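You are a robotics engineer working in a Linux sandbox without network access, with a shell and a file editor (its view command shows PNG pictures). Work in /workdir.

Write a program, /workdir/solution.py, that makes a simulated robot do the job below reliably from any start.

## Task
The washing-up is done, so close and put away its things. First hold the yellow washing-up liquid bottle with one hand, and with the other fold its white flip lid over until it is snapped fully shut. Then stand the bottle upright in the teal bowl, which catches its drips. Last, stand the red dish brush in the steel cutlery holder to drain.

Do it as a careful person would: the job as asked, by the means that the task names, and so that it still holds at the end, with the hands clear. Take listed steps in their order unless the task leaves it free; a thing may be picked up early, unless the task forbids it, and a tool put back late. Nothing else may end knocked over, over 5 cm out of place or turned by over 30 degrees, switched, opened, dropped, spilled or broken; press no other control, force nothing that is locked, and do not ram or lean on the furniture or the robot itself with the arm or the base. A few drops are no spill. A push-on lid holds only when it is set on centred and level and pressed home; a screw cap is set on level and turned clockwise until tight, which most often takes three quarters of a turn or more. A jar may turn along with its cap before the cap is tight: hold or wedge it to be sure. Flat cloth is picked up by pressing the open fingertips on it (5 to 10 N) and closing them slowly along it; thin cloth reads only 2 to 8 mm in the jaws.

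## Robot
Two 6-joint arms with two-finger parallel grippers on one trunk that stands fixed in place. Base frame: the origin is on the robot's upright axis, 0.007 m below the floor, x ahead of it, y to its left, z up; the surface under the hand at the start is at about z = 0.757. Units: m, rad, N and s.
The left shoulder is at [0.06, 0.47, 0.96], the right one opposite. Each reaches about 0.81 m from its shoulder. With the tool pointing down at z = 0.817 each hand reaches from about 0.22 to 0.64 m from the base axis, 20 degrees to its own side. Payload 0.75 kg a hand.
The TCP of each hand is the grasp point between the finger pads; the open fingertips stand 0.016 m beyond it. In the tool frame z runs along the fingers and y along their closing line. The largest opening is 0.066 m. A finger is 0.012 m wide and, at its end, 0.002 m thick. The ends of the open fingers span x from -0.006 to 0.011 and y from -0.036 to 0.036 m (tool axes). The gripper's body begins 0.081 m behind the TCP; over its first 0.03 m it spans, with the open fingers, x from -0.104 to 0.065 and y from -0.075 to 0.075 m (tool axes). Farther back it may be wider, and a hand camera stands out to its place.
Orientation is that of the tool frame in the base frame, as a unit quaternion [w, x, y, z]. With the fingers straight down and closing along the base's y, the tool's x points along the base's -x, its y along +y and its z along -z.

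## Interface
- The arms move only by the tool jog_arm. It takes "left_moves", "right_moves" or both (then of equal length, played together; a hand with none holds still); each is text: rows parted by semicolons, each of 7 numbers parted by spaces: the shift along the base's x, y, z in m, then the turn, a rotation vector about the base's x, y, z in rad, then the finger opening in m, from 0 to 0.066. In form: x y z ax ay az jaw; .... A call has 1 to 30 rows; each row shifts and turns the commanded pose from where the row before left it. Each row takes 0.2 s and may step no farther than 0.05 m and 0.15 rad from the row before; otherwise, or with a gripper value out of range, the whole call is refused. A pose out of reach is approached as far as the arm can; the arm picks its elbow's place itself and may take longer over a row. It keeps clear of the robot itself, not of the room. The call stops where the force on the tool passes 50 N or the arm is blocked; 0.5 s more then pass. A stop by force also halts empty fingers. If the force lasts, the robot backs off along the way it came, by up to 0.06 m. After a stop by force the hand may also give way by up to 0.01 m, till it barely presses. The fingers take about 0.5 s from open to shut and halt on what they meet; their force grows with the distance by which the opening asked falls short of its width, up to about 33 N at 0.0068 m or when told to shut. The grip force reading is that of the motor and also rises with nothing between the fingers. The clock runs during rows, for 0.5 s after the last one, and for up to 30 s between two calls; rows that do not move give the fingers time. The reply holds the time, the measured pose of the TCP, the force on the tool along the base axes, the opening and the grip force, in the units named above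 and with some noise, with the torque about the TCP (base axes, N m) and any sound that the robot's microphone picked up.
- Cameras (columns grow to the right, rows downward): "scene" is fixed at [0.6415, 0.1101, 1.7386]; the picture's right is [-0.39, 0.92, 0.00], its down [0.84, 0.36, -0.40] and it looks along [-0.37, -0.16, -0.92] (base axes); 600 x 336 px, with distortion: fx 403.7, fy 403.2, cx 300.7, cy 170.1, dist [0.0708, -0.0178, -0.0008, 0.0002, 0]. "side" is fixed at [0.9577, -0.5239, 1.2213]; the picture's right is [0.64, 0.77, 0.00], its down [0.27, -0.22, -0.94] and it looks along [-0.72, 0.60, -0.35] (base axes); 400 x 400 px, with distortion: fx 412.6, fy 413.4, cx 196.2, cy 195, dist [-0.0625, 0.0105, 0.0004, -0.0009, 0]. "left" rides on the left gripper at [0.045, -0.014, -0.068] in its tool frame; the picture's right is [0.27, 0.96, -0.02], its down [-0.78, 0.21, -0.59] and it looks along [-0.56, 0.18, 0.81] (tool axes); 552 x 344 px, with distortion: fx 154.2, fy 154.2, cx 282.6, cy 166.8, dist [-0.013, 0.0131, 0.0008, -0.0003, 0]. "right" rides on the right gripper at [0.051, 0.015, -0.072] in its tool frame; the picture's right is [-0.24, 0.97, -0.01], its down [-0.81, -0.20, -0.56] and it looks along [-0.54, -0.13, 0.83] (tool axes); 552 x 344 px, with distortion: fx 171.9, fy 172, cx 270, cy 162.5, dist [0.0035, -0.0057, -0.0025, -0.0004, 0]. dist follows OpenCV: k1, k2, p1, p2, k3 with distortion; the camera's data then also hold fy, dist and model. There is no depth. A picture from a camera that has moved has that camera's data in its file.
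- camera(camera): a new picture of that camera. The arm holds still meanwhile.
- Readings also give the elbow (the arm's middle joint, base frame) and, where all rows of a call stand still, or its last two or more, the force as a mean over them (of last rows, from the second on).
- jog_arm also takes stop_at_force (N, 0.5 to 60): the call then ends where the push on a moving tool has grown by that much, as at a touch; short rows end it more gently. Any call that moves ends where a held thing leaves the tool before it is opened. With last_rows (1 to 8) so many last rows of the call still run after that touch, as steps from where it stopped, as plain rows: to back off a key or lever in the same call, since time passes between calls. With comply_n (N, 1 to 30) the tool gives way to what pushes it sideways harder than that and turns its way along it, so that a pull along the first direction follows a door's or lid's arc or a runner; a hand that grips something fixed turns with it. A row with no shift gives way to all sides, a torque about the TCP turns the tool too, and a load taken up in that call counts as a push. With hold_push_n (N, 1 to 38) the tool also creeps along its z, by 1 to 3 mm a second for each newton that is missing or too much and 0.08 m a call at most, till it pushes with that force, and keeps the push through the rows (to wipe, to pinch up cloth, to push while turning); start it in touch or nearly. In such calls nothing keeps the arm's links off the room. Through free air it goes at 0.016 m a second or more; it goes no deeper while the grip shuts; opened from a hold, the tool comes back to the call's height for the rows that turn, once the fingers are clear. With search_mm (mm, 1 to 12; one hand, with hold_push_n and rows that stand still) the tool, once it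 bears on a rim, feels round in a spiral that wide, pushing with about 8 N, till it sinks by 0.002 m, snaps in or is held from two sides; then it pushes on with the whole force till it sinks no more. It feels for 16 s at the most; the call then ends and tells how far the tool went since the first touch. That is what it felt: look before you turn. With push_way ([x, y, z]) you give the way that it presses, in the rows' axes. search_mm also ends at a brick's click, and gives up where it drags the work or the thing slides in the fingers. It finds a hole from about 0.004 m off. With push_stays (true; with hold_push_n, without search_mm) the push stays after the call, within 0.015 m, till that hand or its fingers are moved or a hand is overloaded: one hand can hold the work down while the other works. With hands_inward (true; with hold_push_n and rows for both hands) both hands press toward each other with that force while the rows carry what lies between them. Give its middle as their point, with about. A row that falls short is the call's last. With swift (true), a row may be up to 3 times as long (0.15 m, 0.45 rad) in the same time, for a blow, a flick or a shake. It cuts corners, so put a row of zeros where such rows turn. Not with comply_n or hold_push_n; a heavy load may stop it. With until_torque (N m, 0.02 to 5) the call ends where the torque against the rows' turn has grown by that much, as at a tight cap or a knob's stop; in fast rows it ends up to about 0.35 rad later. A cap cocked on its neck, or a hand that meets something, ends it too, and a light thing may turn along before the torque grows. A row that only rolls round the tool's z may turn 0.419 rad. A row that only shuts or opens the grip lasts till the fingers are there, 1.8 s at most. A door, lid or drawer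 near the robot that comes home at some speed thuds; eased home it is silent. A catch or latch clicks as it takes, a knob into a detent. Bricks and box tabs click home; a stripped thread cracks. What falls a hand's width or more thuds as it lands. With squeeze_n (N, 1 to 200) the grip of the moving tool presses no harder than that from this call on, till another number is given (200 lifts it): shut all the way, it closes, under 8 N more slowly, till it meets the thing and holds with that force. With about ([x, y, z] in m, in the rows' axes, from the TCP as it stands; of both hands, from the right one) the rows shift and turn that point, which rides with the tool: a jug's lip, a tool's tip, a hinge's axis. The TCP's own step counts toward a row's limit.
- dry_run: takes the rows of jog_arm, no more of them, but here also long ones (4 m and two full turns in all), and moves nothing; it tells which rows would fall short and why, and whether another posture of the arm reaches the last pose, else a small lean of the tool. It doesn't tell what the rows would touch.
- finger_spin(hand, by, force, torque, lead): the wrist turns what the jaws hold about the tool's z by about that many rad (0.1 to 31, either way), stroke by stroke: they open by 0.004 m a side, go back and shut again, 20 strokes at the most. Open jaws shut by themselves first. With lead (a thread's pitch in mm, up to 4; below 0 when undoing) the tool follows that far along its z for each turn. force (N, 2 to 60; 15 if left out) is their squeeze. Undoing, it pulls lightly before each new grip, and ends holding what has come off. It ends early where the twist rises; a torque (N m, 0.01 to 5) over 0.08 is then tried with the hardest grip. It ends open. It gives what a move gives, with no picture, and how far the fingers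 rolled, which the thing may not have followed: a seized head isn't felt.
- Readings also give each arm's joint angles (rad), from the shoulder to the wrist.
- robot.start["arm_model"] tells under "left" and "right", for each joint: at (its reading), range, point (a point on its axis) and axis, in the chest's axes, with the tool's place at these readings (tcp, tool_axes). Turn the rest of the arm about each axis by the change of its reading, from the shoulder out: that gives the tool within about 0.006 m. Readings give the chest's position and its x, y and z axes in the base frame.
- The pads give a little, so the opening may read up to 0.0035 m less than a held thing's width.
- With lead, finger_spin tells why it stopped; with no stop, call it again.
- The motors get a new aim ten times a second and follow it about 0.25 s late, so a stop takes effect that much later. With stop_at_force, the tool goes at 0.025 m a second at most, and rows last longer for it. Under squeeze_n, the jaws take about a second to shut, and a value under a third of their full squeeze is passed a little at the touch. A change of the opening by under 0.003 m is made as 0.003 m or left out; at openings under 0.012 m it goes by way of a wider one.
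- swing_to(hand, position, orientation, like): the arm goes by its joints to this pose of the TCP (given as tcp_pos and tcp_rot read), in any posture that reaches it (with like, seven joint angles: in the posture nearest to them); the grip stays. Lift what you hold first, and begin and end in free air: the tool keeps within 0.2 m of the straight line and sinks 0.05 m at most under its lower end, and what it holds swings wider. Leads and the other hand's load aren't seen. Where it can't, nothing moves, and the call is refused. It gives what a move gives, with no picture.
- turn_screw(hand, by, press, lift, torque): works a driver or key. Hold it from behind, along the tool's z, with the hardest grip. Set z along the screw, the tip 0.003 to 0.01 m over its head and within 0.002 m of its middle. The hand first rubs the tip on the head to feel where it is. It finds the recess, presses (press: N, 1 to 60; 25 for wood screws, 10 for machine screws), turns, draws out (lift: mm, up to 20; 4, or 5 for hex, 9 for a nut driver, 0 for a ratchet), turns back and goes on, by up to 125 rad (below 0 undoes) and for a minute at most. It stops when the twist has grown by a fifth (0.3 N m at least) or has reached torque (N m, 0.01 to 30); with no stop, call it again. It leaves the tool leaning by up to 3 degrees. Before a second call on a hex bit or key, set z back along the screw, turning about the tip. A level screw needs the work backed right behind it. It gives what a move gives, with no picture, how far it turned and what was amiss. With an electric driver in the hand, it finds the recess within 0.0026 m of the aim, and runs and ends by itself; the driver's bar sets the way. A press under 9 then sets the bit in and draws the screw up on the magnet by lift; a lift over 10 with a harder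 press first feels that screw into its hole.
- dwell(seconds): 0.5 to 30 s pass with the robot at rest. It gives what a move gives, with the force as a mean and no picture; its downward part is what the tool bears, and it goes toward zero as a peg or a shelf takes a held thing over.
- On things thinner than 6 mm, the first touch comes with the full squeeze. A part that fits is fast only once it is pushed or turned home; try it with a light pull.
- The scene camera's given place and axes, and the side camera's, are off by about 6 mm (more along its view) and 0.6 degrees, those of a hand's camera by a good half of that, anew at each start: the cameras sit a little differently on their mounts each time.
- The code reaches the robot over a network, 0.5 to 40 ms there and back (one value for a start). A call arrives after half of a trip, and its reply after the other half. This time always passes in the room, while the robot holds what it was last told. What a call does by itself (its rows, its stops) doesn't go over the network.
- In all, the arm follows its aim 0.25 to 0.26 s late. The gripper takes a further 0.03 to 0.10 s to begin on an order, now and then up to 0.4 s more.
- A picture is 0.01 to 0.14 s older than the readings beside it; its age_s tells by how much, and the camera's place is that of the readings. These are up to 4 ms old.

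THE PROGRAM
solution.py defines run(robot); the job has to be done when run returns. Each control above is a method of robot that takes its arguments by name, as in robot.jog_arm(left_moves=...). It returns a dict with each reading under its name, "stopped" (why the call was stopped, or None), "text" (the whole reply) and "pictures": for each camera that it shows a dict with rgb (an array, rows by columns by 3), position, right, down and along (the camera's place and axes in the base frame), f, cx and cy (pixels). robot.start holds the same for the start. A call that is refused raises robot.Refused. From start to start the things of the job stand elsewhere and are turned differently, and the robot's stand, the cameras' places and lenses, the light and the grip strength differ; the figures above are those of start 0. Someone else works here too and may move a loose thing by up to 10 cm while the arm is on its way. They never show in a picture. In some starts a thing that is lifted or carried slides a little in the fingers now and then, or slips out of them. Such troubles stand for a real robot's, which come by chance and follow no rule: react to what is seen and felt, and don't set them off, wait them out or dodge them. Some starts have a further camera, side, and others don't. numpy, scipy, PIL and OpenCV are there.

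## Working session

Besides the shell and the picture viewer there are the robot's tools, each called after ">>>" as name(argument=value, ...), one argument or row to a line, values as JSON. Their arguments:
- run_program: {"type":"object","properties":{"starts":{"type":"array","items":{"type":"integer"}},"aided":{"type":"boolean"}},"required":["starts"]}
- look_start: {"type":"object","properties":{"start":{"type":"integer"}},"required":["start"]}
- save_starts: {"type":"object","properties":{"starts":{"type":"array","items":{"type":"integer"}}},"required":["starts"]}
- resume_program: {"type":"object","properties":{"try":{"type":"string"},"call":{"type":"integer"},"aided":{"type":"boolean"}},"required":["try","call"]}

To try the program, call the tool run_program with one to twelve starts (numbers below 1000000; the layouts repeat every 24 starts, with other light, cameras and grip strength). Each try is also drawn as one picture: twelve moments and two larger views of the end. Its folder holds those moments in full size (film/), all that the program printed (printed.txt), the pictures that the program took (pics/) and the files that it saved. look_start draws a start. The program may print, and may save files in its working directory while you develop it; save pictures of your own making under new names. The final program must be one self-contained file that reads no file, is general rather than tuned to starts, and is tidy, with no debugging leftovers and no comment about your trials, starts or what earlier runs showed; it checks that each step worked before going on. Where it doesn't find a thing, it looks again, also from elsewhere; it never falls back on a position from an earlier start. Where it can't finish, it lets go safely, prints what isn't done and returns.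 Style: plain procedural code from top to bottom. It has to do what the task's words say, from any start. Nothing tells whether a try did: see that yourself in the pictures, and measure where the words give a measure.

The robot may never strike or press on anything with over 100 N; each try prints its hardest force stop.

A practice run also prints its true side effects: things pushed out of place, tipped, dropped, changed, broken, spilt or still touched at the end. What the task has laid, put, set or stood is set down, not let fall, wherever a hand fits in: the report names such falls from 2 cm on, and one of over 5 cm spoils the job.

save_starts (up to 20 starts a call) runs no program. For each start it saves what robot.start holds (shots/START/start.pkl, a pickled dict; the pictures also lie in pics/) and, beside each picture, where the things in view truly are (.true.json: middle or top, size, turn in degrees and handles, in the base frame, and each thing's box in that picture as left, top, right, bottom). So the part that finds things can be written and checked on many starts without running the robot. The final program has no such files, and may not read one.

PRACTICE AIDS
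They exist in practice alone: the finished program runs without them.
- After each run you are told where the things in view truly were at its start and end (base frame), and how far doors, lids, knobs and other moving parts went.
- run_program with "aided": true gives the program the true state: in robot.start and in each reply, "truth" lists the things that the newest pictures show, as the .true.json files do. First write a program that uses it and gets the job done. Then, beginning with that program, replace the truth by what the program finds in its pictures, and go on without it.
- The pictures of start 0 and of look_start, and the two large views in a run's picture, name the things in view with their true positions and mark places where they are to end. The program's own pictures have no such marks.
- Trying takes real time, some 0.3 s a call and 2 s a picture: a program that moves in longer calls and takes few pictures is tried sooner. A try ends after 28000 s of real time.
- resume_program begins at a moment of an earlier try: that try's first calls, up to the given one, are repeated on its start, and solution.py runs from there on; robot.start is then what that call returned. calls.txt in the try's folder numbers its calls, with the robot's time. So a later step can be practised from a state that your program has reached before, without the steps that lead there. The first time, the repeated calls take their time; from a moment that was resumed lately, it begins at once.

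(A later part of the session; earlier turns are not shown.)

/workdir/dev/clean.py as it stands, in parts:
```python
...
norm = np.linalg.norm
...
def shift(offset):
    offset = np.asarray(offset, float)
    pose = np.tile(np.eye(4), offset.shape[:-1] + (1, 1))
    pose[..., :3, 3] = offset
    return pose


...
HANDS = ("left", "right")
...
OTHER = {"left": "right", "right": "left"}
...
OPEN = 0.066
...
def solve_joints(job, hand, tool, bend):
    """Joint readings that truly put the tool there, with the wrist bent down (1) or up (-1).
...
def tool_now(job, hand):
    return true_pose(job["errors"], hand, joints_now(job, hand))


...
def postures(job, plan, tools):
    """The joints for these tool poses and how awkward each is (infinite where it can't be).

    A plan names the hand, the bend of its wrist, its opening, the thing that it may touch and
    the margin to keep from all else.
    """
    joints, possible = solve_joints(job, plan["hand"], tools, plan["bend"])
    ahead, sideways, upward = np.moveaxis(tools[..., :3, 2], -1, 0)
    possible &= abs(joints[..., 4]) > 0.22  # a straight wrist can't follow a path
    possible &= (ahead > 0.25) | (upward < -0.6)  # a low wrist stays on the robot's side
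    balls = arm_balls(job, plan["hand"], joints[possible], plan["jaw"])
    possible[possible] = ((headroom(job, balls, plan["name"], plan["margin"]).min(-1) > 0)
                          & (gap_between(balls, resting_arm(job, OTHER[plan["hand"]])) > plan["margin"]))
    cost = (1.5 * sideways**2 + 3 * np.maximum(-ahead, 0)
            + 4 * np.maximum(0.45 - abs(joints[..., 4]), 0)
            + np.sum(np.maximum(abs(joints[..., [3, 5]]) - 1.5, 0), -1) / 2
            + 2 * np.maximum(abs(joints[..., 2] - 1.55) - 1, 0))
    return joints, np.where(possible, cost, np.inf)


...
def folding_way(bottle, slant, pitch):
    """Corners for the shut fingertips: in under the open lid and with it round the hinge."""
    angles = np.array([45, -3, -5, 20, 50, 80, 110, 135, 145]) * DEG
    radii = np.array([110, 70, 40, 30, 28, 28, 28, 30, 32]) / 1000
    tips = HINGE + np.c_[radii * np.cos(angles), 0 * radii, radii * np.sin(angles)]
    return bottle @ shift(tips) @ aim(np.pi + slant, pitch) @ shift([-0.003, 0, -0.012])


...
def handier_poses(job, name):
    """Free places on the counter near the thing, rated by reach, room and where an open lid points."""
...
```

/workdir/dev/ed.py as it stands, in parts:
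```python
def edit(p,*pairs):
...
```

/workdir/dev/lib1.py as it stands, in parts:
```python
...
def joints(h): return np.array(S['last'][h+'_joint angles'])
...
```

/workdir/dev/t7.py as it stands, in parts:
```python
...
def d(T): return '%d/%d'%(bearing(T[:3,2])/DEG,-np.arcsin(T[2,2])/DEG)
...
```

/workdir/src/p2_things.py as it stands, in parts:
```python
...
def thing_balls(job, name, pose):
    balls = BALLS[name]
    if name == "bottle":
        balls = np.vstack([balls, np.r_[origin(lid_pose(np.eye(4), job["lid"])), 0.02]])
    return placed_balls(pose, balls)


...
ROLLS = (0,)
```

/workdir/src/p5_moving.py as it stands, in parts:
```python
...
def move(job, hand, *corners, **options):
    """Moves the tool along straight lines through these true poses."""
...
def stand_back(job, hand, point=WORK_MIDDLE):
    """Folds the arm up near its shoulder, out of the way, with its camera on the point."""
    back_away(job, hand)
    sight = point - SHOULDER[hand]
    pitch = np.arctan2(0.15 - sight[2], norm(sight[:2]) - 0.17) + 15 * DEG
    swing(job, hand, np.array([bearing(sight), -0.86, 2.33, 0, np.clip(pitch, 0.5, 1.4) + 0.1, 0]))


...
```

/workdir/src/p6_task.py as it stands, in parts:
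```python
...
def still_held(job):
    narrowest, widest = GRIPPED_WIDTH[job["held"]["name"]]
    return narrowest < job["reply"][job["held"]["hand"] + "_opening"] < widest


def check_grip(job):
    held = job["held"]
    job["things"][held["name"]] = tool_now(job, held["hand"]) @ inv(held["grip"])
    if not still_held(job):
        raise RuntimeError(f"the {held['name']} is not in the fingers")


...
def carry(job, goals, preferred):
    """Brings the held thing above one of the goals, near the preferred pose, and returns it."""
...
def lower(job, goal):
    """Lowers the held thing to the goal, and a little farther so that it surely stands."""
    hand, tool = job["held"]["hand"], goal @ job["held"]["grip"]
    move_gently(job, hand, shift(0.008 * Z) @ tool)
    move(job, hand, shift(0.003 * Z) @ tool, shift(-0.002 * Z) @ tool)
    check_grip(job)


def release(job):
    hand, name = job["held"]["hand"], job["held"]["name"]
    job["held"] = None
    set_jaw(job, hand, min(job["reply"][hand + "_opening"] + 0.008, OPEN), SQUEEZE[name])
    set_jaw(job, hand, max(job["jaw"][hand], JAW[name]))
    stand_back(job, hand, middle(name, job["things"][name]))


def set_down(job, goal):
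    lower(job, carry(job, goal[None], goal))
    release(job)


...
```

```bash
cd /workdir/src; cat p5_*.py p6_*.py
```

```text
# ---------------------------------------------------------------- moving

# Friction makes each joint trail its command by about this much, so commands lead by as much.
FRICTION_LAG = np.array([0.18, 0.8, 0.4, 0.22, 0.22, 0.1]) * DEG


def command(job, control, **arguments):
    job["reply"] = getattr(job["robot"], control)(**arguments)
    job["clicked"] |= "click" in str(job["reply"].get("heard"))
    if job["reply"]["stopped"]:
        raise RuntimeError(f"the arm stopped: {job['reply']['stopped']}")


def jog(job, hand, steps, **options):
    rows = (" ".join(f"{value:.5f}" for value in (*step, job["jaw"][hand])) for step in steps)
    command(job, "jog_arm", **{hand + "_moves": "; ".join(rows)}, **options)


def set_jaw(job, hand, opening, squeeze=200):
    job["jaw"][hand] = opening
    jog(job, hand, np.zeros((2, 6)), squeeze_n=squeeze)


def bend_now(job, hand):
    return np.sign(joints_now(job, hand)[4] + job["errors"][hand][4])


def move(job, hand, *corners, **options):
    """Moves the tool along straight lines through these true poses."""
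    path = line(tool_now(job, hand), *corners)[1:]
    path, _ = solve_joints(job, hand, path, bend_now(job, hand))
    for first in range(0, len(path), 30):
        targets = np.vstack([joints_now(job, hand), path[first:first + 30]])
        leads = [job["lead"][hand]]
        for change in np.diff(targets, axis=0):
            leads.append(np.clip(leads[-1] + 8 * change, -FRICTION_LAG, FRICTION_LAG))
        job["lead"][hand] = leads[-1]
        poses = read_pose(hand, targets + leads)
        jog(job, hand, map(step_between, poses, poses[1:]), **options)


def move_gently(job, hand, *corners):
    """Moves slowly, so that a touch stays light, and makes up for what the soft joints fall short."""
    for _ in range(4):
        move(job, hand, *corners, stop_at_force=50)
        corners = corners[-1:]
        if distance_between(tool_now(job, hand), corners[-1]) < 0.002:
            break


def swing(job, hand, goal):
    """Takes the empty hand to these joint readings, leaning the arm back on the way if need be."""
    def room(route):
        path = np.vstack([np.linspace(a, b, 16)[2:-1] for a, b in zip([start] + route, route)])
        balls = arm_balls(job, hand, path, job["jaw"][hand])
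        return min(headroom(job, balls, None, 0.02).min(),
                   gap_between(balls, resting_arm(job, OTHER[hand])).min(), 0.01)

    start, back = joints_now(job, hand), np.array([0, -0.3, 0, 0, 0, 0])
    routes = [goal], [start + back, goal], [goal + back, goal], [start + back, goal + back, goal]
    for joints in max(routes, key=room):
        pose = read_pose(hand, joints)
        job["lead"][hand] = np.clip(job["lead"][hand] + joints - joints_now(job, hand),
                                    -FRICTION_LAG, FRICTION_LAG)
        command(job, "swing_to", hand=hand, position=origin(pose).tolist(),
                orientation=np.roll(Rotation.from_matrix(pose[:3, :3]).as_quat(), 1).tolist(),
                like=np.insert(joints * JOINT_SENSE[hand], 2, 0).tolist())


def back_away(job, hand):
    """Draws a hand that is down among the things back along its fingers and up."""
    tool = tool_now(job, hand)
    rise = job["counter"] + 0.24 - origin(tool)[2]
    for back, up in ((0.07, rise), (0.07, 0.07), (0.04, rise), (0.07, 0), (0, rise), (0.04, 0)):
        corners = tool @ shift(-back * Z), shift(up * Z) @ tool @ shift(-back * Z)
        joints, possible = solve_joints(job, hand, line(tool, *corners), bend_now(job, hand))
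        if rise > 0 and possible[2:].all() and abs(np.diff(joints, axis=0)).max() < 0.35:
            move(job, hand, *corners)
            return


def stand_back(job, hand, point=WORK_MIDDLE):
    """Folds the arm up near its shoulder, out of the way, with its camera on the point."""
    back_away(job, hand)
    sight = point - SHOULDER[hand]
    pitch = np.arctan2(0.15 - sight[2], norm(sight[:2]) - 0.17) + 15 * DEG
    swing(job, hand, np.array([bearing(sight), -0.86, 2.33, 0, np.clip(pitch, 0.5, 1.4) + 0.1, 0]))


def watch(job, hand, point):
    """Brings the free hand's camera close to the point, if there is room for that."""
    swerve, slope, distance = grid(range(-45, 46, 15), [30, 40, 50], [0.26, 0.3, 0.35, 0.4]).T
    headings = bearing(point - SHOULDER[hand]) + swerve * DEG
    tools = (shift(point) @ aim(headings, slope * DEG) @ shift(np.outer(distance, -Z))
             @ turn(Y, 10 * DEG))
    plan = {"hand": hand, "bend": 1, "name": None, "jaw": OPEN, "margin": 0.05}
    joints, awkward = postures(job, plan, tools)
    costs = awkward / 2 + 15 * distance - slope / 20 + abs(swerve) / 60
    if np.isfinite(costs.min()):
        swing(job, hand, joints[costs.argmin()])


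# ---------------------------------------------------------------- looking

def take_views(job, *cameras):
    command(job, "dwell", seconds=0.5)
    pictures = [job["robot"].camera(camera=camera)["pictures"][camera] for camera in cameras]
    return [make_view(job, camera, picture) for camera, picture in zip(cameras, pictures)]


def take_in(job, views, needed):
    """Updates all things from the views, for any of them may have been moved."""
    align(job, views)
    find_things(job, views, THINGS, needed)
    if "bottle" not in job["unseen"] and not job["shut"]:
        find_lid(job, views)
    held = job["held"]
    if held and held["name"] not in job["unseen"]:
        held["grip"] = inv(job["things"][held["name"]]) @ tool_now(job, held["hand"])


def require(job, *names):
    for name in names:
        if name in job["unseen"]:
            raise RuntimeError(f"the {name} is not to be seen")


def look(job, *needed):
    take_in(job, take_views(job, *CAMERAS), needed)
    require(job, *needed)


def calibrate(job, views):
    job["things"], job["unseen"] = {}, list(COLOURS)
    for view in views:
        find_things(job, [view], job["unseen"])
    if len(job["things"]) < 2:
        raise RuntimeError("too few things are to be seen")
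    align(job, views)
    if any(best_pose(job, views, name, [pose])[1] < 0.75 for name, pose in job["things"].items()):
        job["errors"] = job["lasting errors"] = NO_ERRORS
        raise RuntimeError("the pictures do not agree with each other")
    job["calibrated"] = True


def survey(job):
    """Looks the counter over from many sides, each time from somewhat different places."""
    centre = WORK_MIDDLE + [-0.02, 0.05, -0.09][job["surveys"] % 3] * Y
    job["surveys"] += 1
    for hand in HANDS:
        stand_back(job, hand, centre)
    views = take_views(job, *CAMERAS)
    for hand in HANDS:
        facing = shift(centre) @ turn(Z, bearing(centre - SHOULDER[hand]))
        for back, up, *angles in ((0.15, 0.27, 0, 80, 60), (0.12, 0.23, 30, 55, 0),
                                  (0.12, 0.23, -30, 55, 0), (0.15, 0.27, 0, 80, -60)):
            tool = facing @ shift([-back, 0, up]) @ aim(*np.radians(angles))
            swing(job, hand, solve_joints(job, hand, tool, 1)[0])
            views += take_views(job, hand)
        stand_back(job, hand, centre)
    if not job["calibrated"]:
        calibrate(job, views)
    return views


# ---------------------------------------------------------------- handling things

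SQUEEZE = {"bottle": 12, "brush": 200}  # N; the bottle is soft
GRIPPED_WIDTH = {"bottle": (0.015, 0.045), "brush": (0.006, 0.032)}


def still_held(job):
    narrowest, widest = GRIPPED_WIDTH[job["held"]["name"]]
    return narrowest < job["reply"][job["held"]["hand"] + "_opening"] < widest


def check_grip(job):
    held = job["held"]
    job["things"][held["name"]] = tool_now(job, held["hand"]) @ inv(held["grip"])
    if not still_held(job):
        raise RuntimeError(f"the {held['name']} is not in the fingers")


def take(job, plan):
    """Grips the thing as planned, looking again on the way. False if things have been moved."""
    hand, name = plan["hand"], plan["name"]
    stand_back(job, OTHER[hand], middle(name, job["things"][name]))
    set_jaw(job, hand, plan["jaw"])
    above, _, planned = way_in(job["things"][name] @ plan["grip"])
    job["failed grips"].append(planned)  # until it has worked
    swing(job, hand, solve_joints(job, hand, above, plan["bend"])[0])
    for short in ([0.07, 0.04], [0.0]):
        look(job, name)
        tool = job["things"][name] @ plan["grip"]
        if name == "bottle":  # its neck is round, so its turn doesn't matter
            tool[:3, :3] = planned[:3, :3]
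        corners = tool @ shift(np.outer(short, -Z))
        balls = hand_balls(job, hand, line(tool_now(job, hand), *corners), plan["jaw"])
        if distance_between(planned, tool) > 0.015 or headroom(job, balls, name, 0).min() < -0.005:
            stand_back(job, hand, middle(name, job["things"][name]))
            return False
        move_gently(job, hand, *corners)
    pose = job["things"][name]
    job["held"] = {**plan, "grip": inv(pose) @ tool, "taken from": pose, "margin": 0.005, "cost": 0}
    set_jaw(job, hand, 0.0, SQUEEZE[name])
    check_grip(job)
    job["failed grips"].pop()
    return True


def carry(job, goals, preferred):
    """Brings the held thing above one of the goals, near the preferred pose, and returns it."""
    check_grip(job)
    held = {**job["held"], "joints": joints_now(job, job["held"]["hand"])}
    plan = plan_carrying(job, [held], goals, 2 * norm(goals - preferred, axis=(1, 2)))
    if not plan:
        raise RuntimeError(f"there is no free way for the {held['name']}")
    move(job, held["hand"], *plan["path"][1:])
    check_grip(job)
    return plan["goal"]


def lower(job, goal):
    """Lowers the held thing to the goal, and a little farther so that it surely stands."""
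    hand, tool = job["held"]["hand"], goal @ job["held"]["grip"]
    move_gently(job, hand, shift(0.008 * Z) @ tool)
    move(job, hand, shift(0.003 * Z) @ tool, shift(-0.002 * Z) @ tool)
    check_grip(job)


def release(job):
    hand, name = job["held"]["hand"], job["held"]["name"]
    job["held"] = None
    set_jaw(job, hand, min(job["reply"][hand + "_opening"] + 0.008, OPEN), SQUEEZE[name])
    set_jaw(job, hand, max(job["jaw"][hand], JAW[name]))
    stand_back(job, hand, middle(name, job["things"][name]))


def set_down(job, goal):
    lower(job, carry(job, goal[None], goal))
    release(job)


def make_handier(job, name):
    """Stands, turns or shifts the thing on the counter so that the next step becomes possible."""
    plan = plan_transfer(job, name, *handier_poses(job, name))
    if not plan:
        raise RuntimeError(f"no hand can take the {name} where it is")
    if take(job, plan):
        set_down(job, plan["goal"])


def free_hands(job):
    """Puts a thing that is still held back where it came from and takes both hands away."""
    if job["held"] and still_held(job):
        with suppress(RuntimeError, job["robot"].Refused):
            stand_back(job, OTHER[job["held"]["hand"]])
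            set_down(job, job["held"]["taken from"])
    if job["held"]:
        release(job)
    for hand in HANDS:
        stand_back(job, hand)
        set_jaw(job, hand, OPEN)


# ---------------------------------------------------------------- the steps of the job

STEPS = {"lid": "shut the lid", "bottle": "stand the bottle in the bowl",
         "brush": "stand the brush in the holder"}


def is_put_away(job, name):
    if name in job["unseen"] or HOME[name] in job["unseen"]:
        return False
    pose, home = job["things"][name], job["things"][HOME[name]]
    foot, top = apply(inv(home) @ pose, BALLS[name][[0, -1], :3])
    inside = norm(foot[:2]) < 0.05 and foot[2] < 0.055 and top[2] > HEIGHT[HOME[name]]
    return inside and (name == "brush" or is_upright(pose))


def fold_lid(job, push):
    """Folds the lid of the held bottle over and presses it, ever harder, until it clicks."""
    hand = push["hand"]
    set_jaw(job, hand, 0.0)
    start = folding_way(job["things"]["bottle"], *push["angles"])[0]
    swing(job, hand, solve_joints(job, hand, start, push["bend"])[0])
    look(job, "bottle")
    way = folding_way(job["things"]["bottle"], *push["angles"])
    if distance_between(way[0], start) > 0.04:
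        raise RuntimeError("the lid is not where it was")
    job["clicked"] = False
    move_gently(job, hand, way[1])
    for corner in way[2:]:
        move(job, hand, corner)
    presses = 0
    while not job["clicked"] and presses < 9 and norm(job["reply"][hand + "_force"]) < 42:
        move(job, hand, shift(-0.01 * Z) @ way[-1])
        presses += 1
    move(job, hand, shift((0.03 + 0.007 * presses) * Z) @ way[-1])
    move(job, hand, way[0])
    job["lid"] = 0.0
    look(job)
    stand_back(job, hand)
    set_jaw(job, hand, OPEN)


def shut_lid(job):
    """Holds the bottle and folds its lid, or else moves the bottle to where that can be done."""
    require(job, "bottle")
    plans = plan_folding(job) if is_upright(job["things"]["bottle"]) else None
    if not plans:
        make_handier(job, "bottle")
    elif take(job, plans[0]):
        looked_shut = job["lid"] < 15 * DEG
        fold_lid(job, plans[1])
        job["shut"] = job["lid"] < 15 * DEG and (job["clicked"] or looked_shut)
        release(job)


def stand_in_home(job, name, goal):
    """Carries the held thing over its home, aims by sight and sets it down in there."""
    home, free_hand = HOME[name], OTHER[job["held"]["hand"]]
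    for _ in range(4):
        aimed_at = job["things"][home]
        goal = carry(job, put_away_poses(job, name), goal)
        watch(job, free_hand, origin(aimed_at) + HEIGHT[home] * Z)
        look(job, name, home)
        if distance_between(aimed_at, job["things"][home]) < 0.02:
            lower(job, carry(job, put_away_poses(job, name), goal))
            look(job, name, home)
            if is_put_away(job, name):
                release(job)
        stand_back(job, free_hand)
        if not job["held"]:
            return
    raise RuntimeError(f"the {name} does not go into the {home}")


def put_away(job, name):
    """Stands the thing in its home, or else moves it to where it can be gripped for that."""
    require(job, name, HOME[name])
    plan = plan_transfer(job, name, put_away_poses(job, name), 0)
    if not plan:
        make_handier(job, name)
    elif take(job, plan):
        stand_in_home(job, name, plan["goal"])


def open_steps(job):
    """The steps, in their order, that the latest look does not show to be done."""
    return [step for step in STEPS if not (job["shut"] if step == "lid" else is_put_away(job, step))]


def new_job(robot):
    job = {"robot": robot, "reply": robot.start, "things": {}, "unseen": THINGS, "held": None, "failed grips": [],
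           "errors": NO_ERRORS, "lasting errors": NO_ERRORS,
           "counter": 0.75, "calibrated": False, "surveys": 0,
           "lid": 145 * DEG, "clicked": False, "shut": False,
           "jaw": dict.fromkeys(HANDS, OPEN), "lead": dict.fromkeys(HANDS, np.zeros(6)), "lens": {}}
    for hand in HANDS:
        camera = shift(robot.start["pictures"][hand]["position"])
        job["lens"][hand] = origin(inv(tool_now(job, hand)) @ camera)
    return job


def run(robot):
    job = new_job(robot)
    unsure = True
    for _ in range(16):
        try:
            if unsure:
                free_hands(job)
            take_in(job, survey(job) if unsure else take_views(job, *CAMERAS), THINGS)
            unsure = False
            steps = open_steps(job)
            if not steps:
                print("Done:", "; ".join(STEPS.values()))
                return
            if steps[0] == "lid":
                shut_lid(job)
            else:
                put_away(job, steps[0])
        except (RuntimeError, robot.Refused) as trouble:
            print("Trouble:", trouble)
            unsure = True
    with suppress(RuntimeError, robot.Refused):
        free_hands(job)
    print("Not done:", "; ".join(STEPS[step] for step in open_steps(job)) or "the last check")
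```

```bash
cd /workdir/dev; ls; cat t7.py; cat t9.py; cat ed.py; cat mk.sh; cat sm.sh; cat trace.py
```

```text
clean.py
common.py
e1.py
e2.py
e3.py
e4.py
e5.py
ed.py
fit0.pkl
fit0.py
fit1.py
job0.pkl
job1.pkl
job10.pkl
job11.pkl
job12.pkl
job13.pkl
job15.pkl
job4.pkl
job5.pkl
job6.pkl
job8.pkl
job9.pkl
lay.py
lib0.py
lib1.py
mk.sh
o1
o2
reg.sh
rv.py
sm.sh
t1.py
t10.py
t11.py
t12.py
t13.py
t14.py
t15.py
t16.py
t17.py
t18.py
t2.py
t3.py
t4.py
t5.py
t6.py
t7.py
t8.py
t9.py
trace.py
vis0.py
import sys,time
from common import *
from clean import *
np.set_printoptions(suppress=True,precision=1,linewidth=200)
N={'bottle':'washing-up liquid bottle','bowl':'bowl','brush':'dish brush','holder':'spoon holder'}
class R: pass
def mkjob(s):
    r=R(); r.start=start(s); job=new_job(r); T=truth(s); z=T[N['bowl']]['top'][2]-0.007; job['counter']=z
    job['things']={n:shift(T[N[n]].get('centre',T[N[n]].get('top'))[:2]+[z])@turn(Z,T[N[n]]['yaw']*DEG) for n in N}
    job['reply']=dict(job['reply']); O=[]
    for k,r in (('big wash pot',.142),('flask cup',.04),('tumbler',.04),('soap dispenser',.04)):
        if k in T and 'size' in T[k]:
            c=np.array(T[k]['centre']); O.append((*c[:2],r,T[k]['foot_top_z'][1]))
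            if r>.1: O+=[(*(c+a*.14*turn(Z,T[k]['yaw']*DEG)[:3,1])[:2],.042,T[k]['foot_top_z'][1]) for a in(-1,1)]
    job['others']=O
    for h in HANDS: job['reply'][h+'_joint angles']=np.insert(np.array([bearing(WORK_MIDDLE-SHOULDER[h]),-.86,2.33,0,.9,0])*JOINT_SENSE[h],2,0)
    return job
def d(T): return '%d/%d'%(bearing(T[:3,2])/DEG,-np.arcsin(T[2,2])/DEG)
def clr(job,p,T):
    b=arm_balls(job,p['hand'],solve_joints(job,p['hand'],T,p['bend'])[0],p['jaw'])
    c=min([np.maximum(np.hypot(b[:,0]-x,b[:,1]-y)-r-b[:,3],b[:,2]-b[:,3]-top).min() for x,y,r,top in job['others']]+[1])
    return d(T)+('(CLOSE%d)'%(c*1000) if c<.025 else '')
def sim(job):
    o=[]
    for k in range(4):
        p=plan_folding(job) if is_upright(job['things']['bottle']) else None
        if p: o.append('fold %s%s %s sl%s'%(p[0]['hand'][0],'*'*(p[0]['margin']<.01),clr(job,p[0],job['things']['bottle']@p[0]['grip']),np.degrees(p[1]['angles']).round())); break
        p=plan_transfer(job,'bottle',*handier_poses(job,'bottle'))
        if not p: o.append('NOTURN'); break
        st=step_between(job['things']['bottle'],p['goal']); o.append('turn %s %d %dmm'%(p['hand'][0],st[5]/DEG,norm(st[:3])*1000)); job['things']['bottle']=p['goal']
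    else: o.append('NOFOLD')
    job['shut']=True; job['lid']=0
    for n in('bottle','brush'):
      for k in range(3):
        p=plan_transfer(job,n,put_away_poses(job,n),0)
        if p: o.append('| %s%s %s>%s'%(p['hand'][0],'*'*(p['margin']<.01),clr(job,p,job['things'][n]@p['grip']),clr(job,p,p['goal']@p['grip']))+(' x%d up%.1f'%(p['grip'][0,3]*1000,p['goal'][2,2]) if n=='brush' else '')); job['things'][n]=p['goal']; break
        p=plan_transfer(job,n,*handier_poses(job,n))
        if not p: o.append('| NO '+n); break
        o.append('| shift'); job['things'][n]=p['goal']
      else: o.append('NO '+n)
    return ' '.join(o)
if __name__=='__main__':
  for s in range(int(sys.argv[1]),24,2):
    t0=time.time(); job=mkjob(s); print(s,sim(job),'%.0fs'%(time.time()-t0))
import clean
from t7 import *
for s in range(int(sys.argv[1]),24,2):
    job=mkjob(s); job['shut']=True; job['lid']=0; job['things']['bottle']=put_away_poses(job,'bottle')[0]; n='brush'; P=job['things'][n]
    o=[str(s),str((origin(P)[:2]*1000).round()),'y%d'%(bearing(P[:3,0])/DEG),'h'+str((origin(job['things']['holder'])[:2]*1000).round()),'g%d/%d'%tuple(len(list(plan_grips(job,n,m))) for m in MARGINS)]
    for R in ((0,),(180,),(90,270)):
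        clean.ROLLS=R; p=plan_transfer(job,n,put_away_poses(job,n),0)
        o.append('| %s%s %s>%s'%(p['hand'][0],'*'*(p['margin']<.01),d(P@p['grip']),d(p['goal']@p['grip'])) if p else '| --')
    print(*o)
def edit(p,*pairs):
    import glob; p=glob.glob('/workdir/src/p%s_*.py'%p)[0]
    s=open(p).read()
    for a,b in pairs:
        if isinstance(a,tuple):
            i=s.index(a[0]); j=s.index(a[1],i) if a[1] else len(s); s=s[:i]+b+s[j:]
        else:
            assert s.count(a)==1,(p,a,s.count(a)); s=s.replace(a,b)
    open(p,'w').write(s)
cd /workdir; cat src/p?_*.py > dev/clean.py; if [ "$1" = clean ]; then cp dev/clean.py solution.py; else cat dev/clean.py dev/trace.py > solution.py; fi; wc -l dev/clean.py
cd /workdir; for d in runs/$1_*; do echo "== $d"; grep -E 'PLAN brush|!!|Trace|Error' $d/trace.txt | cut -c1-150; grep LOOK $d/trace.txt | tail -3 | grep -oE 'bru.* lid' | tr '\n' ' '; echo; done


# ---- development trace
import pickle, time, traceback
_OUT=open('trace.txt','w'); _N={'bottle':'washing-up liquid bottle','bowl':'bowl','brush':'dish brush','holder':'spoon holder'}; _S={'pics':[],'looks':[],'truth':{}}
def _p(*a): print(*a,file=_OUT,flush=True)
def _mm(v): return str(np.round(np.asarray(v)*1000).astype(int).tolist()).replace(' ','')
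def _wrap(name,after):
    f=globals()[name]
    def g(*a,**k):
        try: r=f(*a,**k)
        except Exception as e:
            if name in('command','take_in'): after(None,*a,**k); _p('  !!',name,e)
            raise
        after(r,*a,**k); return r
    globals()[name]=g
def _cmd(r,job,control,**k):
    r=job['reply']; ex={k:v for k,v in r.items() if not k.startswith(('left_','right_','chest')) and 'joints allow' not in k and k not in('t','text','pictures','truth','arm_model','stopped','stops so far') and v is not None and 'mean' not in k}
    if ex: _p('  *',r['t'],control,str(ex)[:150])
def _move(r,job,hand,*c,**k):
    s=step_between(c[-1],tool_now(job,hand)); r=job['reply']
    _p('  move',r['t'],hand[0],len(c),_mm(origin(c[-1])),'e',_mm(s[:3]),'r%.1f'%(norm(s[3:])/DEG),'F',_mm(np.array(r[hand+'_force'])/1000),'o',r[hand+'_opening'],'q',np.round(joints_now(job,hand)[3:],2))
def _view(r,job,camera,picture): _S['pics'].append((camera,picture,{k:v for k,v in job['reply'].items() if k not in('pictures','text')}))
_ti=take_in
def take_in(job,views,needed):
    import copy
    _S['looks'].append((copy.deepcopy({k:v for k,v in job.items() if k not in('robot','reply')}),_S['pics'][-len(views):],needed,dict(_S['truth']))); _S['t0']=time.process_time()
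    return _ti(job,views,needed)
def _take_in(r,job,views,needed):
    dt=time.process_time()-_S['t0']; T=_S['truth']; o=[]
    for n,P in job['things'].items():
        t=T.get(_N[n]); c=apply(P,np.array([[0,0,{'bottle':.09,'brush':.02,'bowl':.007,'holder':.004}[n]]]))[0]
        q=best_pose(job,views,n,[P])[1] if n in COLOURS else sum(holder_evidence(v,origin(P)[None])[0] for v in views)
        o.append(n[:3]+(('e'+_mm(c-t.get('centre',t.get('top')))) if t else _mm(c))+('y%d t%d'%(bearing(P[:3,0])/DEG,np.arccos(min(P[2,2],1))/DEG) if n in HOME else '')+' q%.2f'%q)
    l=T.get('flip lid'); _S['truth']={}
    _p('LOOK',len(_S['looks'])-1,job['reply']['t'],*o,'lid %d'%round(job['lid']/DEG),'(%d y%d)'%(l['now'],np.degrees(np.arctan2(-l['axis'][0],l['axis'][1]))) if l else '','%.1fs'%dt,'play',*[_mm(origin(tool_now(job,h))-origin(true_pose(job['lasting errors'],h,joints_now(job,h)))) for h in HANDS])
def _plan(p): return p and '%s b%d m%s c%.1f'%(p['hand'],p['bend'],p['margin'],p['cost'])+(' ang%s'%np.round(np.degrees(p['angles'])) if 'angles' in p else ' q%s'%np.round(p['joints'],1))
_wrap('command',_cmd); _wrap('move',_move); _wrap('make_view',_view); _wrap('take_in',_take_in)
_wrap('swing',lambda r,job,hand,g:_p('  swing',job['reply']['t'],hand[0],_mm(origin(tool_now(job,hand))),'dq%.1f'%(abs(joints_now(job,hand)-g).max()/DEG)))
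_wrap('set_jaw',lambda r,job,hand,o,*a:_p('  jaw',hand[0],round(o,3),job['reply'][hand+'_opening'],job['reply'][hand+'_finger_force']))
_wrap('plan_transfer',lambda r,job,n,*a:_p('PLAN',n,_plan(r),r and _mm(origin(r['goal']))+'y%d'%(bearing(r['goal'][:3,0])/DEG)))
_wrap('plan_folding',lambda r,job:_p('FOLD',r and [_plan(p) for p in r]))
_wrap('calibrate',lambda r,job,views:_p('CAL',job['counter'].round(4),[(n,round(float(best_pose(job,views,n,[p])[1]),2)) for n,p in job['things'].items()]))
_run=run
class _Spy:
    def __init__(s,r): s._r=r
    def __getattr__(s,k): return getattr(s._r,k)
    def camera(s,**k):
        r=s._r.camera(**k); _S['truth'].update({t['name']:t for t in r.get('truth') or []}); return r
def run(robot):
    try: _run(_Spy(robot))
    except Exception: traceback.print_exc(limit=-3,file=_OUT); print('CRASH',traceback.format_exc(limit=-2))
    _OUT.flush(); pickle.dump((_S['looks'],_S['pics'][:11]),open('looks.pkl','wb'))
```

```bash
cd /workdir; ls; ls -d */ | head; ls tries 2>/dev/null | tail -20
```

```text
dev
pics
runs
shots
solution.py
src
start0
dev/
pics/
runs/
shots/
src/
start0/
```

```bash
cd /workdir; ls runs | tail -12; tail -60 runs/012_*5/trace.txt | cut -c1-220 | head -90; cat dev/t18.py
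```

```text
010_start0
010_start10
010_start16
010_start7
011_start1
011_start11
011_start17
011_start3
012_start19
012_start4
012_start5
012_start8
LOOK 6 109.2 bote[-5,4,0]y153 t0 q0.88 bowe[-6,3,0] q0.91 brue[-3,2,0]y79 t0 q0.98 hole[-3,2,0] q0.08 lid 0 (0 y150) 1.1s play [0,0,-1] [0,0,0]
  move 115.0 r 2 [393,-1,911] e [0,-2,-1] r0.5 F [-6,-15,5] o 0.0658 q [ 1.53 -1.25 -0.92]
  move 115.7 r 1 [393,-1,911] e [-1,0,0] r0.2 F [-4,-16,5] o 0.0658 q [ 1.54 -1.25 -0.93]
LOOK 7 116.7 bote[-5,5,0]y155 t0 q0.92 bowe[-6,3,0] q0.90 brue[-3,1,0]y79 t0 q1.00 hole[-2,1,0] q0.60 lid 0 (0 y150) 1.0s play [0,0,-1] [3,-1,5]
  move 120.3 r 1 [433,-2,904] e [0,1,0] r0.4 F [-7,-17,6] o 0.0658 q [ 1.51 -1.2  -0.96]
  jaw r 0.0 0.0342 8.7
  move 128.4 r 18 [385,169,1022] e [1,0,-13] r1.3 F [-7,-30,-2] o 0.0336 q [ 1.73 -0.9  -1.59]
  swing 129.4 l [257,286,1021] dq0.9
LOOK 8 130.4 bote[-5,3,-5]y174 t1 q0.72 bowe[-6,3,0] q0.87 brue[-3,1,0]y79 t0 q0.99 hole[-2,1,0] q0.32 lid 0 (0 y175) 1.1s play [0,0,0] [2,0,2]
  * 133.9 jog_arm {'stopped in row 8 (right hand)': 'the force on the tool passed its limit at 50 N (the readings are from after the stop); the commanded pose is now th
  !! command the arm stopped: stopped in row 8 (right hand): the force on the tool passed its limit at 50 N (the readings are from after the stop); the commanded pose is now the measured one
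  swing 134.9 l [210,288,1071] dq0.9
  * 136.6 jog_arm {'stopped in row 6 (right hand)': 'the force on the tool passed its limit at 50 N (the readings are from after the stop); the commanded pose is now th
  !! command the arm stopped: stopped in row 6 (right hand): the force on the tool passed its limit at 50 N (the readings are from after the stop); the commanded pose is now the measured one
  jaw r 0.041 0.0414 0.1
  jaw r 0.066 0.0661 0.1
  move 140.3 r 2 [329,138,1012] e [-3,8,4] r0.6 F [1,1,-8] o 0.0661 q [ 1.77 -0.97 -1.62]
  swing 143.0 r [185,-215,1117] dq1.0
  swing 143.8 l [208,288,1070] dq0.9
  jaw l 0.066 0.0661 0.0
  swing 145.7 r [206,-273,1074] dq0.8
  jaw r 0.066 0.0661 0.1
  swing 147.4 l [212,300,1065] dq0.7
  swing 148.2 r [201,-264,1077] dq0.9
  swing 151.3 l [322,166,1084] dq1.1
  swing 155.6 l [342,142,1048] dq0.6
  swing 160.8 l [341,143,1047] dq0.5
  swing 165.0 l [322,166,1084] dq0.7
  swing 167.9 l [213,302,1065] dq0.8
  swing 170.1 r [333,-74,1084] dq0.6
  swing 173.2 r [352,-46,1028] dq2.6
  swing 176.3 r [354,-48,1028] dq2.3
  swing 179.4 r [334,-73,1084] dq1.0
  swing 182.8 r [200,-262,1079] dq1.3
LOOK 9 182.8 bote[-5,4,0]y-178 t0 q0.90 bowe[-6,3,0] q0.90 brue[-3,2,0]y79 t0 q0.92 hole[-3,4,0] q3.27 lid 0 (0 y-175) 5.0s play [0,-1,-1] [0,0,0]
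PLAN brush right b1 m0.02 c1.3 q[ 0.8  0.4  2.1 -0.   0.7 -0.6] [542,-162,881]y-11
  swing 190.0 l [155,250,1074] dq0.7
  jaw r 0.045 0.0451 0.0
  swing 192.8 r [302,-215,909] dq1.0
LOOK 10 193.8 bote[-5,2,-7]y7 t0 q0.77 bowe[-6,3,0] q0.92 brue[-3,2,0]y80 t0 q0.89 hole[-3,4,0] q0.37 lid 0 (0 y-175) 1.3s play [0,0,0] [0,-1,0]
  move 200.1 r 2 [306,-213,812] e [-2,0,1] r0.3 F [3,2,6] o 0.0451 q [-0.02  0.78 -0.58]
  move 201.2 r 1 [306,-213,812] e [1,0,0] r0.4 F [-9,-8,3] o 0.0451 q [-0.01  0.77 -0.6 ]
LOOK 11 202.2 bote[-5,2,-7]y10 t0 q0.76 bowe[-6,3,0] q0.93 brue[-3,2,0]y79 t0 q0.96 hole[-2,2,0] q0.41 lid 0 (0 y-175) 1.2s play [0,0,-1] [-1,-1,-1]
  move 206.0 r 1 [305,-214,772] e [-2,-1,0] r0.5 F [0,-1,6] o 0.0451 q [-0.02  0.66 -0.58]
  move 206.8 r 1 [305,-214,772] e [0,1,0] r0.3 F [-8,-8,3] o 0.0451 q [-0.01  0.66 -0.59]
  jaw r 0.0 0.0238 31.5
  move 218.9 r 48 [515,-158,1081] e [3,0,-6] r1.5 F [1,2,4] o 0.0238 q [-1.99  1.3  -0.91]
  swing 221.2 l [468,21,1021] dq1.0
LOOK 12 222.2 bote[-5,2,-7]y10 t0 q0.00 bowe[-6,4,0] q0.88 brue[-4,4,-1]y-12 t99 q0.94 hole[-6,4,0] q0.67 lid 0 (0 y-175) 1.0s play [-1,-1,-3] [0,0,2]
  move 226.4 r 12 [511,-155,1073] e [-2,0,3] r0.6 F [2,1,5] o 0.0238 q [-2.05  1.29 -0.85]
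  move 232.7 r 1 [511,-155,928] e [1,-4,-1] r0.7 F [-8,-10,6] o 0.0238 q [-2.12  1.46 -0.55]
  move 233.5 r 1 [511,-155,928] e [-1,1,0] r0.2 F [-8,-12,6] o 0.0238 q [-2.11  1.46 -0.55]
  move 234.4 r 2 [511,-155,918] e [-1,1,2] r0.3 F [-8,-10,7] o 0.0238 q [-2.11  1.47 -0.53]
LOOK 13 235.4 bote[-5,2,-7]y10 t0 q0.00 bow[383,167,759] q0.80 brue[-5,3,-3]y-11 t100 q0.99 hole[-6,4,0] q0.45 lid 0 (0 y-175) 1.1s play [-2,-1,-4] [1,0,2]
  jaw r 0.032 0.0319 0.1
  jaw r 0.045 0.0448 0.0
  move 242.4 r 2 [443,-144,979] e [1,1,-3] r0.6 F [7,12,-10] o 0.0448 q [-1.98  1.53 -0.62]
  swing 245.3 r [266,-323,1083] dq1.0
  swing 247.6 l [207,287,1069] dq0.9
LOOK 14 248.6 bote[-6,3,0]y4 t0 q0.89 bowe[-6,3,0] q0.84 brue[-2,4,5]y-12 t111 q0.99 hole[-4,4,0] q0.83 lid 0 (0 y-175) 1.1s play [1,-1,-1] [1,0,1]
from rv import *
import glob,collections
D=collections.defaultdict(list)
for f in sorted(glob.glob('/workdir/runs/*/looks.pkl')):
    for L in pickle.load(open(f,'rb'))[0]:
        for c,p,r in L[1][2:]:
            for h in HANDS:
                q=joints_now({'reply':r},h); D[(bool(L[0]['held'] and L[0]['held']['hand']==h and L[0]['held']['name']=='bottle'),round(min(q[2],1.6),1))].append(norm(r[h+'_force']))
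for k in sorted(D): print(k[0],k[1],len(D[k]),'mean %.0f max %.0f'%(np.mean(D[k]),np.max(D[k])),end=' | ')
```

```bash
cd /workdir/dev; python - <<'E'
from ed import edit
edit(4,("""    possible &= (ahead > 0.25)""","""    possible &= joints[..., 2] > 0.75  # in a stretched arm, friction reads as a great force
    possible &= (ahead > 0.25)"""),
("""            + 2 * np.maximum(abs(joints[..., 2] - 1.55) - 1, 0))""","""            + 12 * np.maximum(1.2 - joints[..., 2], 0) + 2 * np.maximum(joints[..., 2] - 2.55, 0))"""))
s=open('t7.py').read()
s=s.replace("""    return d(T)+""","""    return d(T)+'e%.1f'%solve_joints(job,p['hand'],T,p['bend'])[0][2]+""")
s=s.replace("np.degrees(p[1]['angles']).round()))","str(np.degrees(p[1]['angles']).round())+'e%.1f'%solve_joints(job,p[1]['hand'],folding_way(job['things']['bottle'],*p[1]['angles']),1)[0][:,2].min()))")
open('t7.py','w').write(s)
E
sh mk.sh; (python t7.py 0 > o1 &  python t7.py 1 > o2; wait); sort -n o1 o2
```

```text
1245 dev/clean.py
0 turn r 84 40mm fold r 2/9e1.8 sl[24. 38.]e1.1 | l -20/9e1.3>0/9e2.0 | r 84/75e2.2>-36/4e1.8 x-19 up-0.2 2s
1 fold r 27/9e1.7 sl[-12.  48.]e1.4 | l -4/9e1.5>7/10e2.3 | r* 131/68e1.5>-14/4e1.8 x-23 up-0.2 1s
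2 fold l -39/0e1.9 sl[12. 48.]e1.4 | l -15/18e1.6>0/18e2.1 | l* -134/68e1.5>-45/4e1.3 x-18 up-0.2 1s
3 fold l -19/9e1.6 sl[12. 48.]e1.3 | l -11/9e1.5>16/9e1.9 | r 102/75e1.6>-24/4e1.7 x-48 up-0.2 2s
4 fold l -12/9e1.2 sl[-24.  48.]e1.2 | l -12/18e1.2>7/18e2.3 | r* -127/68e1.3>-21/4e1.9 x-23 up-0.2 2s
5 fold r 56/9e1.9 sl[ 0. 48.]e1.3 | l -14/17e1.6>0/18e2.2 | r 80/89e2.1>-11/-10e1.7 x-47 up-0.2 2s
6 turn r -15 40mm turn r 0 0mm turn r 0 0mm turn r 0 0mm NOFOLD | r -1/9e2.0>7/10e1.6 | r 85/89e1.9>-60/-10e1.8 x-47 up-0.2 3s
7 fold l -28/9e1.6 sl[12. 48.]e1.5 | l -13/18e1.4>11/18e2.2 | r 96/90e1.1>-48/-10e1.4 x-53 up-0.2 2s
8 fold l 2/9e1.9 sl[-35.  38.]e1.1 | l 2/9e1.9>15/9e2.6 | l -138/68e1.8>2/4e1.4 x-49 up-0.2 1s
9 fold l -2/9e1.7 sl[-24.  38.]e0.9 | l -9/9e1.8>12/9e2.1 | r 38/75e1.9>-11/4e1.8 x-19 up-0.2 1s
10 fold r 11/9e2.0 sl[35. 38.]e1.0 | l -29/9e1.2>3/9e1.9 | shift | r* -90/74e1.3>-24/4e1.9 x-23 up-0.2 3s
11 fold r 18/10e1.3 sl[45. 38.]e1.2 | l -6/18e1.7>0/18e2.6 | shift | l* -88/56e1.2>-53/5e1.1 x-19 up-0.2 4s
12 fold l -51/10e1.7 sl[ 0. 38.]e1.2 | l -3/10e1.4>-3/10e1.2 | r 87/90e1.3>-24/-10e1.5 x-53 up-0.2 2s
13 fold r 64/10e1.3 sl[-12.  48.]e2.0 | l 7/10e2.0>19/10e2.5 | r* 99/75e1.9>-24/4e1.4 x-18 up-0.2 2s
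14 fold l -26/10e1.3 sl[-45.  38.]e1.0 | l -26/10e1.3>3/10e1.7 | r 93/90e2.1>-36/-10e1.8 x-47 up-0.2 2s
15 fold r 28/9e1.5 sl[-12.  48.]e1.4 | l -3/9e1.5>-4/9e2.2 | r* 51/75e1.8>-48/4e1.7 x-18 up-0.2 2s
16 fold l -24/9e1.5 sl[12. 48.]e1.6 | l -8/9e1.3>11/9e2.3 | r 89/75e2.2>-24/4e1.9 x-48 up-0.2 1s
17 fold r 12/18e2.2 sl[ 0. 38.]e1.2 | l -28/18e1.2>-4/18e2.2 | shift | r* 30/68e2.2>-45/4e1.8 x-18 up-0.2 3s
18 fold l -51/0e1.1 sl[12. 48.]e1.7 | r -4/9e1.9>19/9e1.2 | r 85/89e2.4>-48/-10e2.1 x-47 up-0.2 1s
19 turn l 83 40mm fold r 9/9e1.2 sl[ 0. 48.]e1.2 | l -6/9e1.6>0/9e2.3 | r 101/90e2.1>-48/-10e1.2 x-47 up-0.2 2s
20 fold r -1/9e1.6 sl[12. 48.]e1.3 | l -8/9e1.5>8/9e1.6 | r 84/90e1.4>-36/-10e1.4 x-53 up-0.2 2s
21 turn r -79 0mm fold l -2/9e1.2 sl[ 0. 48.]e1.3 | l -10/18e1.4>-4/17e2.3 | r -120/68e1.5>-21/4e2.1 x-55 up-0.2 2s
22 fold r 28/9e2.3 sl[12. 38.]e0.9 | l -44/10e1.2>-4/10e2.4 | r* 95/90e2.2>-48/-10e1.7 x-47 up-0.2 2s
23 turn r 68 80mm fold r 0/9e2.1 sl[ 0. 38.]e1.0 | l -31/9e1.2>7/10e1.8 | r 174/74e2.1>-27/-10e1.8 x-47 up-0.2 2s
```

```bash
cd /workdir/dev; python - <<'E'
from ed import edit
edit(4,("joints[..., 2] > 0.75","joints[..., 2] > 0.85"),
("""    costs = 20 * length + 60 * np.maximum(norm(to_shoulders[..., :2], axis=-1).max(0) - 0.68, 0)
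""","""    reach = norm(to_shoulders[..., :2], axis=-1).max(0)
    costs = 20 * abs(length - 0.04) + 60 * np.maximum(reach - 0.66, 0)
"""))
edit(2,("for roll in ROLLS])\n\n\nROLLS = (0,)\n\n","for roll in (0, 90, -90)])\n\n\n"))
edit(5,('"jaw": OPEN, "margin": 0.05}','"jaw": OPEN, "margin": 0.08}'))
edit(6,(("def set_down(job, goal):","def make_handier"),'''def set_down(job, preferred):
    """Sets the held thing down on the counter: in the preferred pose, else as near to it as can be."""
    check_grip(job)
    others, _ = handier_poses(job, job["held"]["name"])
    lower(job, carry(job, np.concatenate([[preferred], others]), preferred))
    release(job)


'''),
(("def free_hands(job):","    for hand in HANDS:\n        stand_back(job, hand)\n        set_jaw"),'''def free_hands(job):
    """Puts a thing that is still held back, or else down on what is below it, and stands back."""
    held = job["held"]
    for last_resort in (False, False, True):
        with suppress(RuntimeError, job["robot"].Refused):
            if job["held"] and still_held(job) and not last_resort:
                stand_back(job, OTHER[held["hand"]])
                set_down(job, held["taken from"])
            elif job["held"]:
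                check_grip(job)
                _, _, z, radius = thing_balls(job, held["name"], job["things"][held["name"]]).T
                down = shift((job["counter"] - np.min(z - radius)) * Z)
                move(job, held["hand"], down @ tool_now(job, held["hand"]), stop_at_force=25)
    if job["held"]:
        release(job)
'''))
E
sh mk.sh; tail -5 ../src/p2_things.py; (python t7.py 0 > o1 &  python t7.py 1 > o2; wait); sort -n o1 o2
```

```text
1254 dev/clean.py
    on_rim = centred @ shift([RADIUS[home] - 0.016, 0, HEIGHT[home]]) @ turn(Y, 17 * DEG)
    return np.vstack([on_rim @ turn(Z, roll * DEG) @ head_down for roll in (0, 90, -90)])



0 turn r 84 40mm fold r 2/9e1.8 sl[24. 38.]e1.1 | l -20/9e1.3>0/9e2.0 | r 84/75e2.2>-36/4e1.8 x-19 up-0.2 2s
1 fold r 27/9e1.7 sl[-12.  48.]e1.4 | l -4/9e1.5>7/10e2.3 | r* 131/68e1.5>-14/24e1.9 x-18 up0.1 1s
2 fold l -39/0e1.9 sl[12. 48.]e1.4 | l -15/18e1.6>0/18e2.1 | r* 180/74e1.2>-17/10e1.7 x-23 up0.1 1s
3 fold l -19/9e1.6 sl[12. 48.]e1.3 | l -11/9e1.5>16/9e1.9 | r 102/90e1.4>4/5e1.9 x-47 up0.1 2s
4 fold l -12/9e1.2 sl[-24.  48.]e1.2 | l -12/18e1.2>7/18e2.3 | r* 97/90e1.7>-19/5e1.7 x-23 up0.1 2s
5 fold r 56/9e1.9 sl[ 0. 48.]e1.3 | l -14/17e1.6>0/18e2.2 | r 80/89e2.1>-16/5e1.8 x-47 up0.1 2s
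6 turn r -30 140mm fold r 39/9e2.4 sl[12. 38.]e1.2 | r -24/9e1.7>0/10e1.5 | r 85/89e1.9>-19/5e2.2 x-47 up0.1 1s
7 fold l -28/9e1.6 sl[12. 48.]e1.5 | l -13/18e1.4>11/18e2.2 | r 96/90e1.1>-48/-10e1.4 x-53 up-0.2 2s
8 fold l 2/9e1.9 sl[-35.  38.]e1.1 | l 2/9e1.9>15/9e2.6 | l 176/74e1.6>-5/10e1.6 x-47 up0.1 1s
9 fold l -2/9e1.7 sl[-24.  38.]e0.9 | l -9/9e1.8>12/9e2.1 | r 38/90e1.8>-28/5e1.7 x-47 up0.1 1s
10 fold r 11/9e2.0 sl[35. 38.]e1.0 | l -29/9e1.2>3/9e1.9 | shift | r* 89/90e1.5>-19/5e1.8 x-53 up0.1 3s
12 fold l -51/10e1.7 sl[ 0. 38.]e1.2 | l -3/10e1.4>-3/10e1.2 | r 87/90e1.3>-24/-10e1.5 x-53 up-0.2 1s
14 fold l -26/10e1.3 sl[-45.  38.]e1.0 | l -26/10e1.3>3/10e1.7 | r 93/90e2.1>-7/5e2.0 x-47 up0.1 1s
16 fold l -24/9e1.5 sl[12. 48.]e1.6 | l -8/9e1.3>11/9e2.3 | r 89/75e2.2>-12/20e1.8 x-48 up0.1 1s
18 fold l -51/0e1.1 sl[12. 48.]e1.7 | r -4/9e1.9>19/9e1.2 | r 85/89e2.4>-19/5e2.3 x-47 up0.1 1s
20 fold r -1/9e1.6 sl[12. 48.]e1.3 | l -8/9e1.5>8/9e1.6 | r 84/90e1.4>-36/-10e1.4 x-53 up-0.2 1s
22 fold r 28/9e2.3 sl[12. 38.]e0.9 | l -44/10e1.2>-4/10e2.4 | r* 95/90e2.2>-7/5e2.1 x-47 up0.1 2s/workdir/dev/t7.py:18: RuntimeWarning: invalid value encountered in arcsin
  def d(T): return '%d/%d'%(bearing(T[:3,2])/DEG,-np.arcsin(T[2,2])/DEG)
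Traceback (most recent call last):
  File "/workdir/dev/t7.py", line 44, in <module>
    t0=time.time(); job=mkjob(s); print(s,sim(job),'%.0fs'%(time.time()-t0))
                                          ~~~^^^^^
  File "/workdir/dev/t7.py", line 36, in sim
    if p: o.append('| %s%s %s>%s'%(p['hand'][0],'*'*(p['margin']<.01),clr(job,p,job['things'][n]@p['grip']),clr(job,p,p['goal']@p['grip']))+(' x%d up%.1f'%(p['grip'][0,3]*1000,p['goal'][2,2]) if n=='brush' else '')); job['things'][n]=p['goal']; break
                                                                      ~~~^^^^^^^^^^^^^^^^^^^^^^^^^^^^^^^^^^
  File "/workdir/dev/t7.py", line 22, in clr
    return d(T)+'e%.1f'%solve_joints(job,p['hand'],T,p['bend'])[0][2]+('(CLOSE%d)'%(c*1000) if c<.025 else '')
           ~^^^
  File "/workdir/dev/t7.py", line 18, in d
    def d(T): return '%d/%d'%(bearing(T[:3,2])/DEG,-np.arcsin(T[2,2])/DEG)
                     ~~~~~~~^~~~~~~~~~~~~~~~~~~~~~~~~~~~~~~~~~~~~~~~~~~~~~
ValueError: cannot convert float NaN to integer
```

```bash
cd /workdir/dev; sed -i 's/-np.arcsin(T\[2,2\])/-np.arcsin(np.clip(T[2,2],-1,1))/' t7.py; python t7.py 1 | tail -7
```

```text
11 fold r 18/10e1.3 sl[45. 38.]e1.2 | l -6/18e1.7>0/18e2.6 | shift | r* 30/90e1.2>-19/5e1.8 x-23 up0.1 3s
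13 fold r 64/10e1.3 sl[-12.  48.]e2.0 | l 7/10e2.0>19/10e2.5 | r* 99/90e1.7>-16/5e1.8 x-17 up0.1 1s
15 fold r 28/9e1.5 sl[-12.  48.]e1.4 | l -3/9e1.5>-4/9e2.2 | r 51/90e1.7>-52/5e2.0 x-47 up0.1 1s
17 fold r 12/18e2.2 sl[ 0. 38.]e1.2 | l -28/18e1.2>-4/18e2.2 | r* 94/89e2.0>-31/5e2.0 x-17 up0.1 1s
19 turn l 83 40mm fold r 9/9e1.2 sl[ 0. 48.]e1.2 | l -6/9e1.6>0/9e2.3 | r 101/90e2.1>-7/5e1.8 x-47 up0.1 2s
21 turn r -79 39mm fold l -2/9e1.3 sl[ 0. 48.]e1.5 | l -10/18e1.4>-4/17e2.3 | r -120/68e1.5>-21/24e1.9 x-55 up0.1 2s
23 turn r 68 140mm fold r 0/9e1.8 sl[ 0. 38.]e1.3 | l -15/9e1.3>11/9e1.8 | r 174/74e2.1>-10/1e1.8 x-47 up0.1 2s
```

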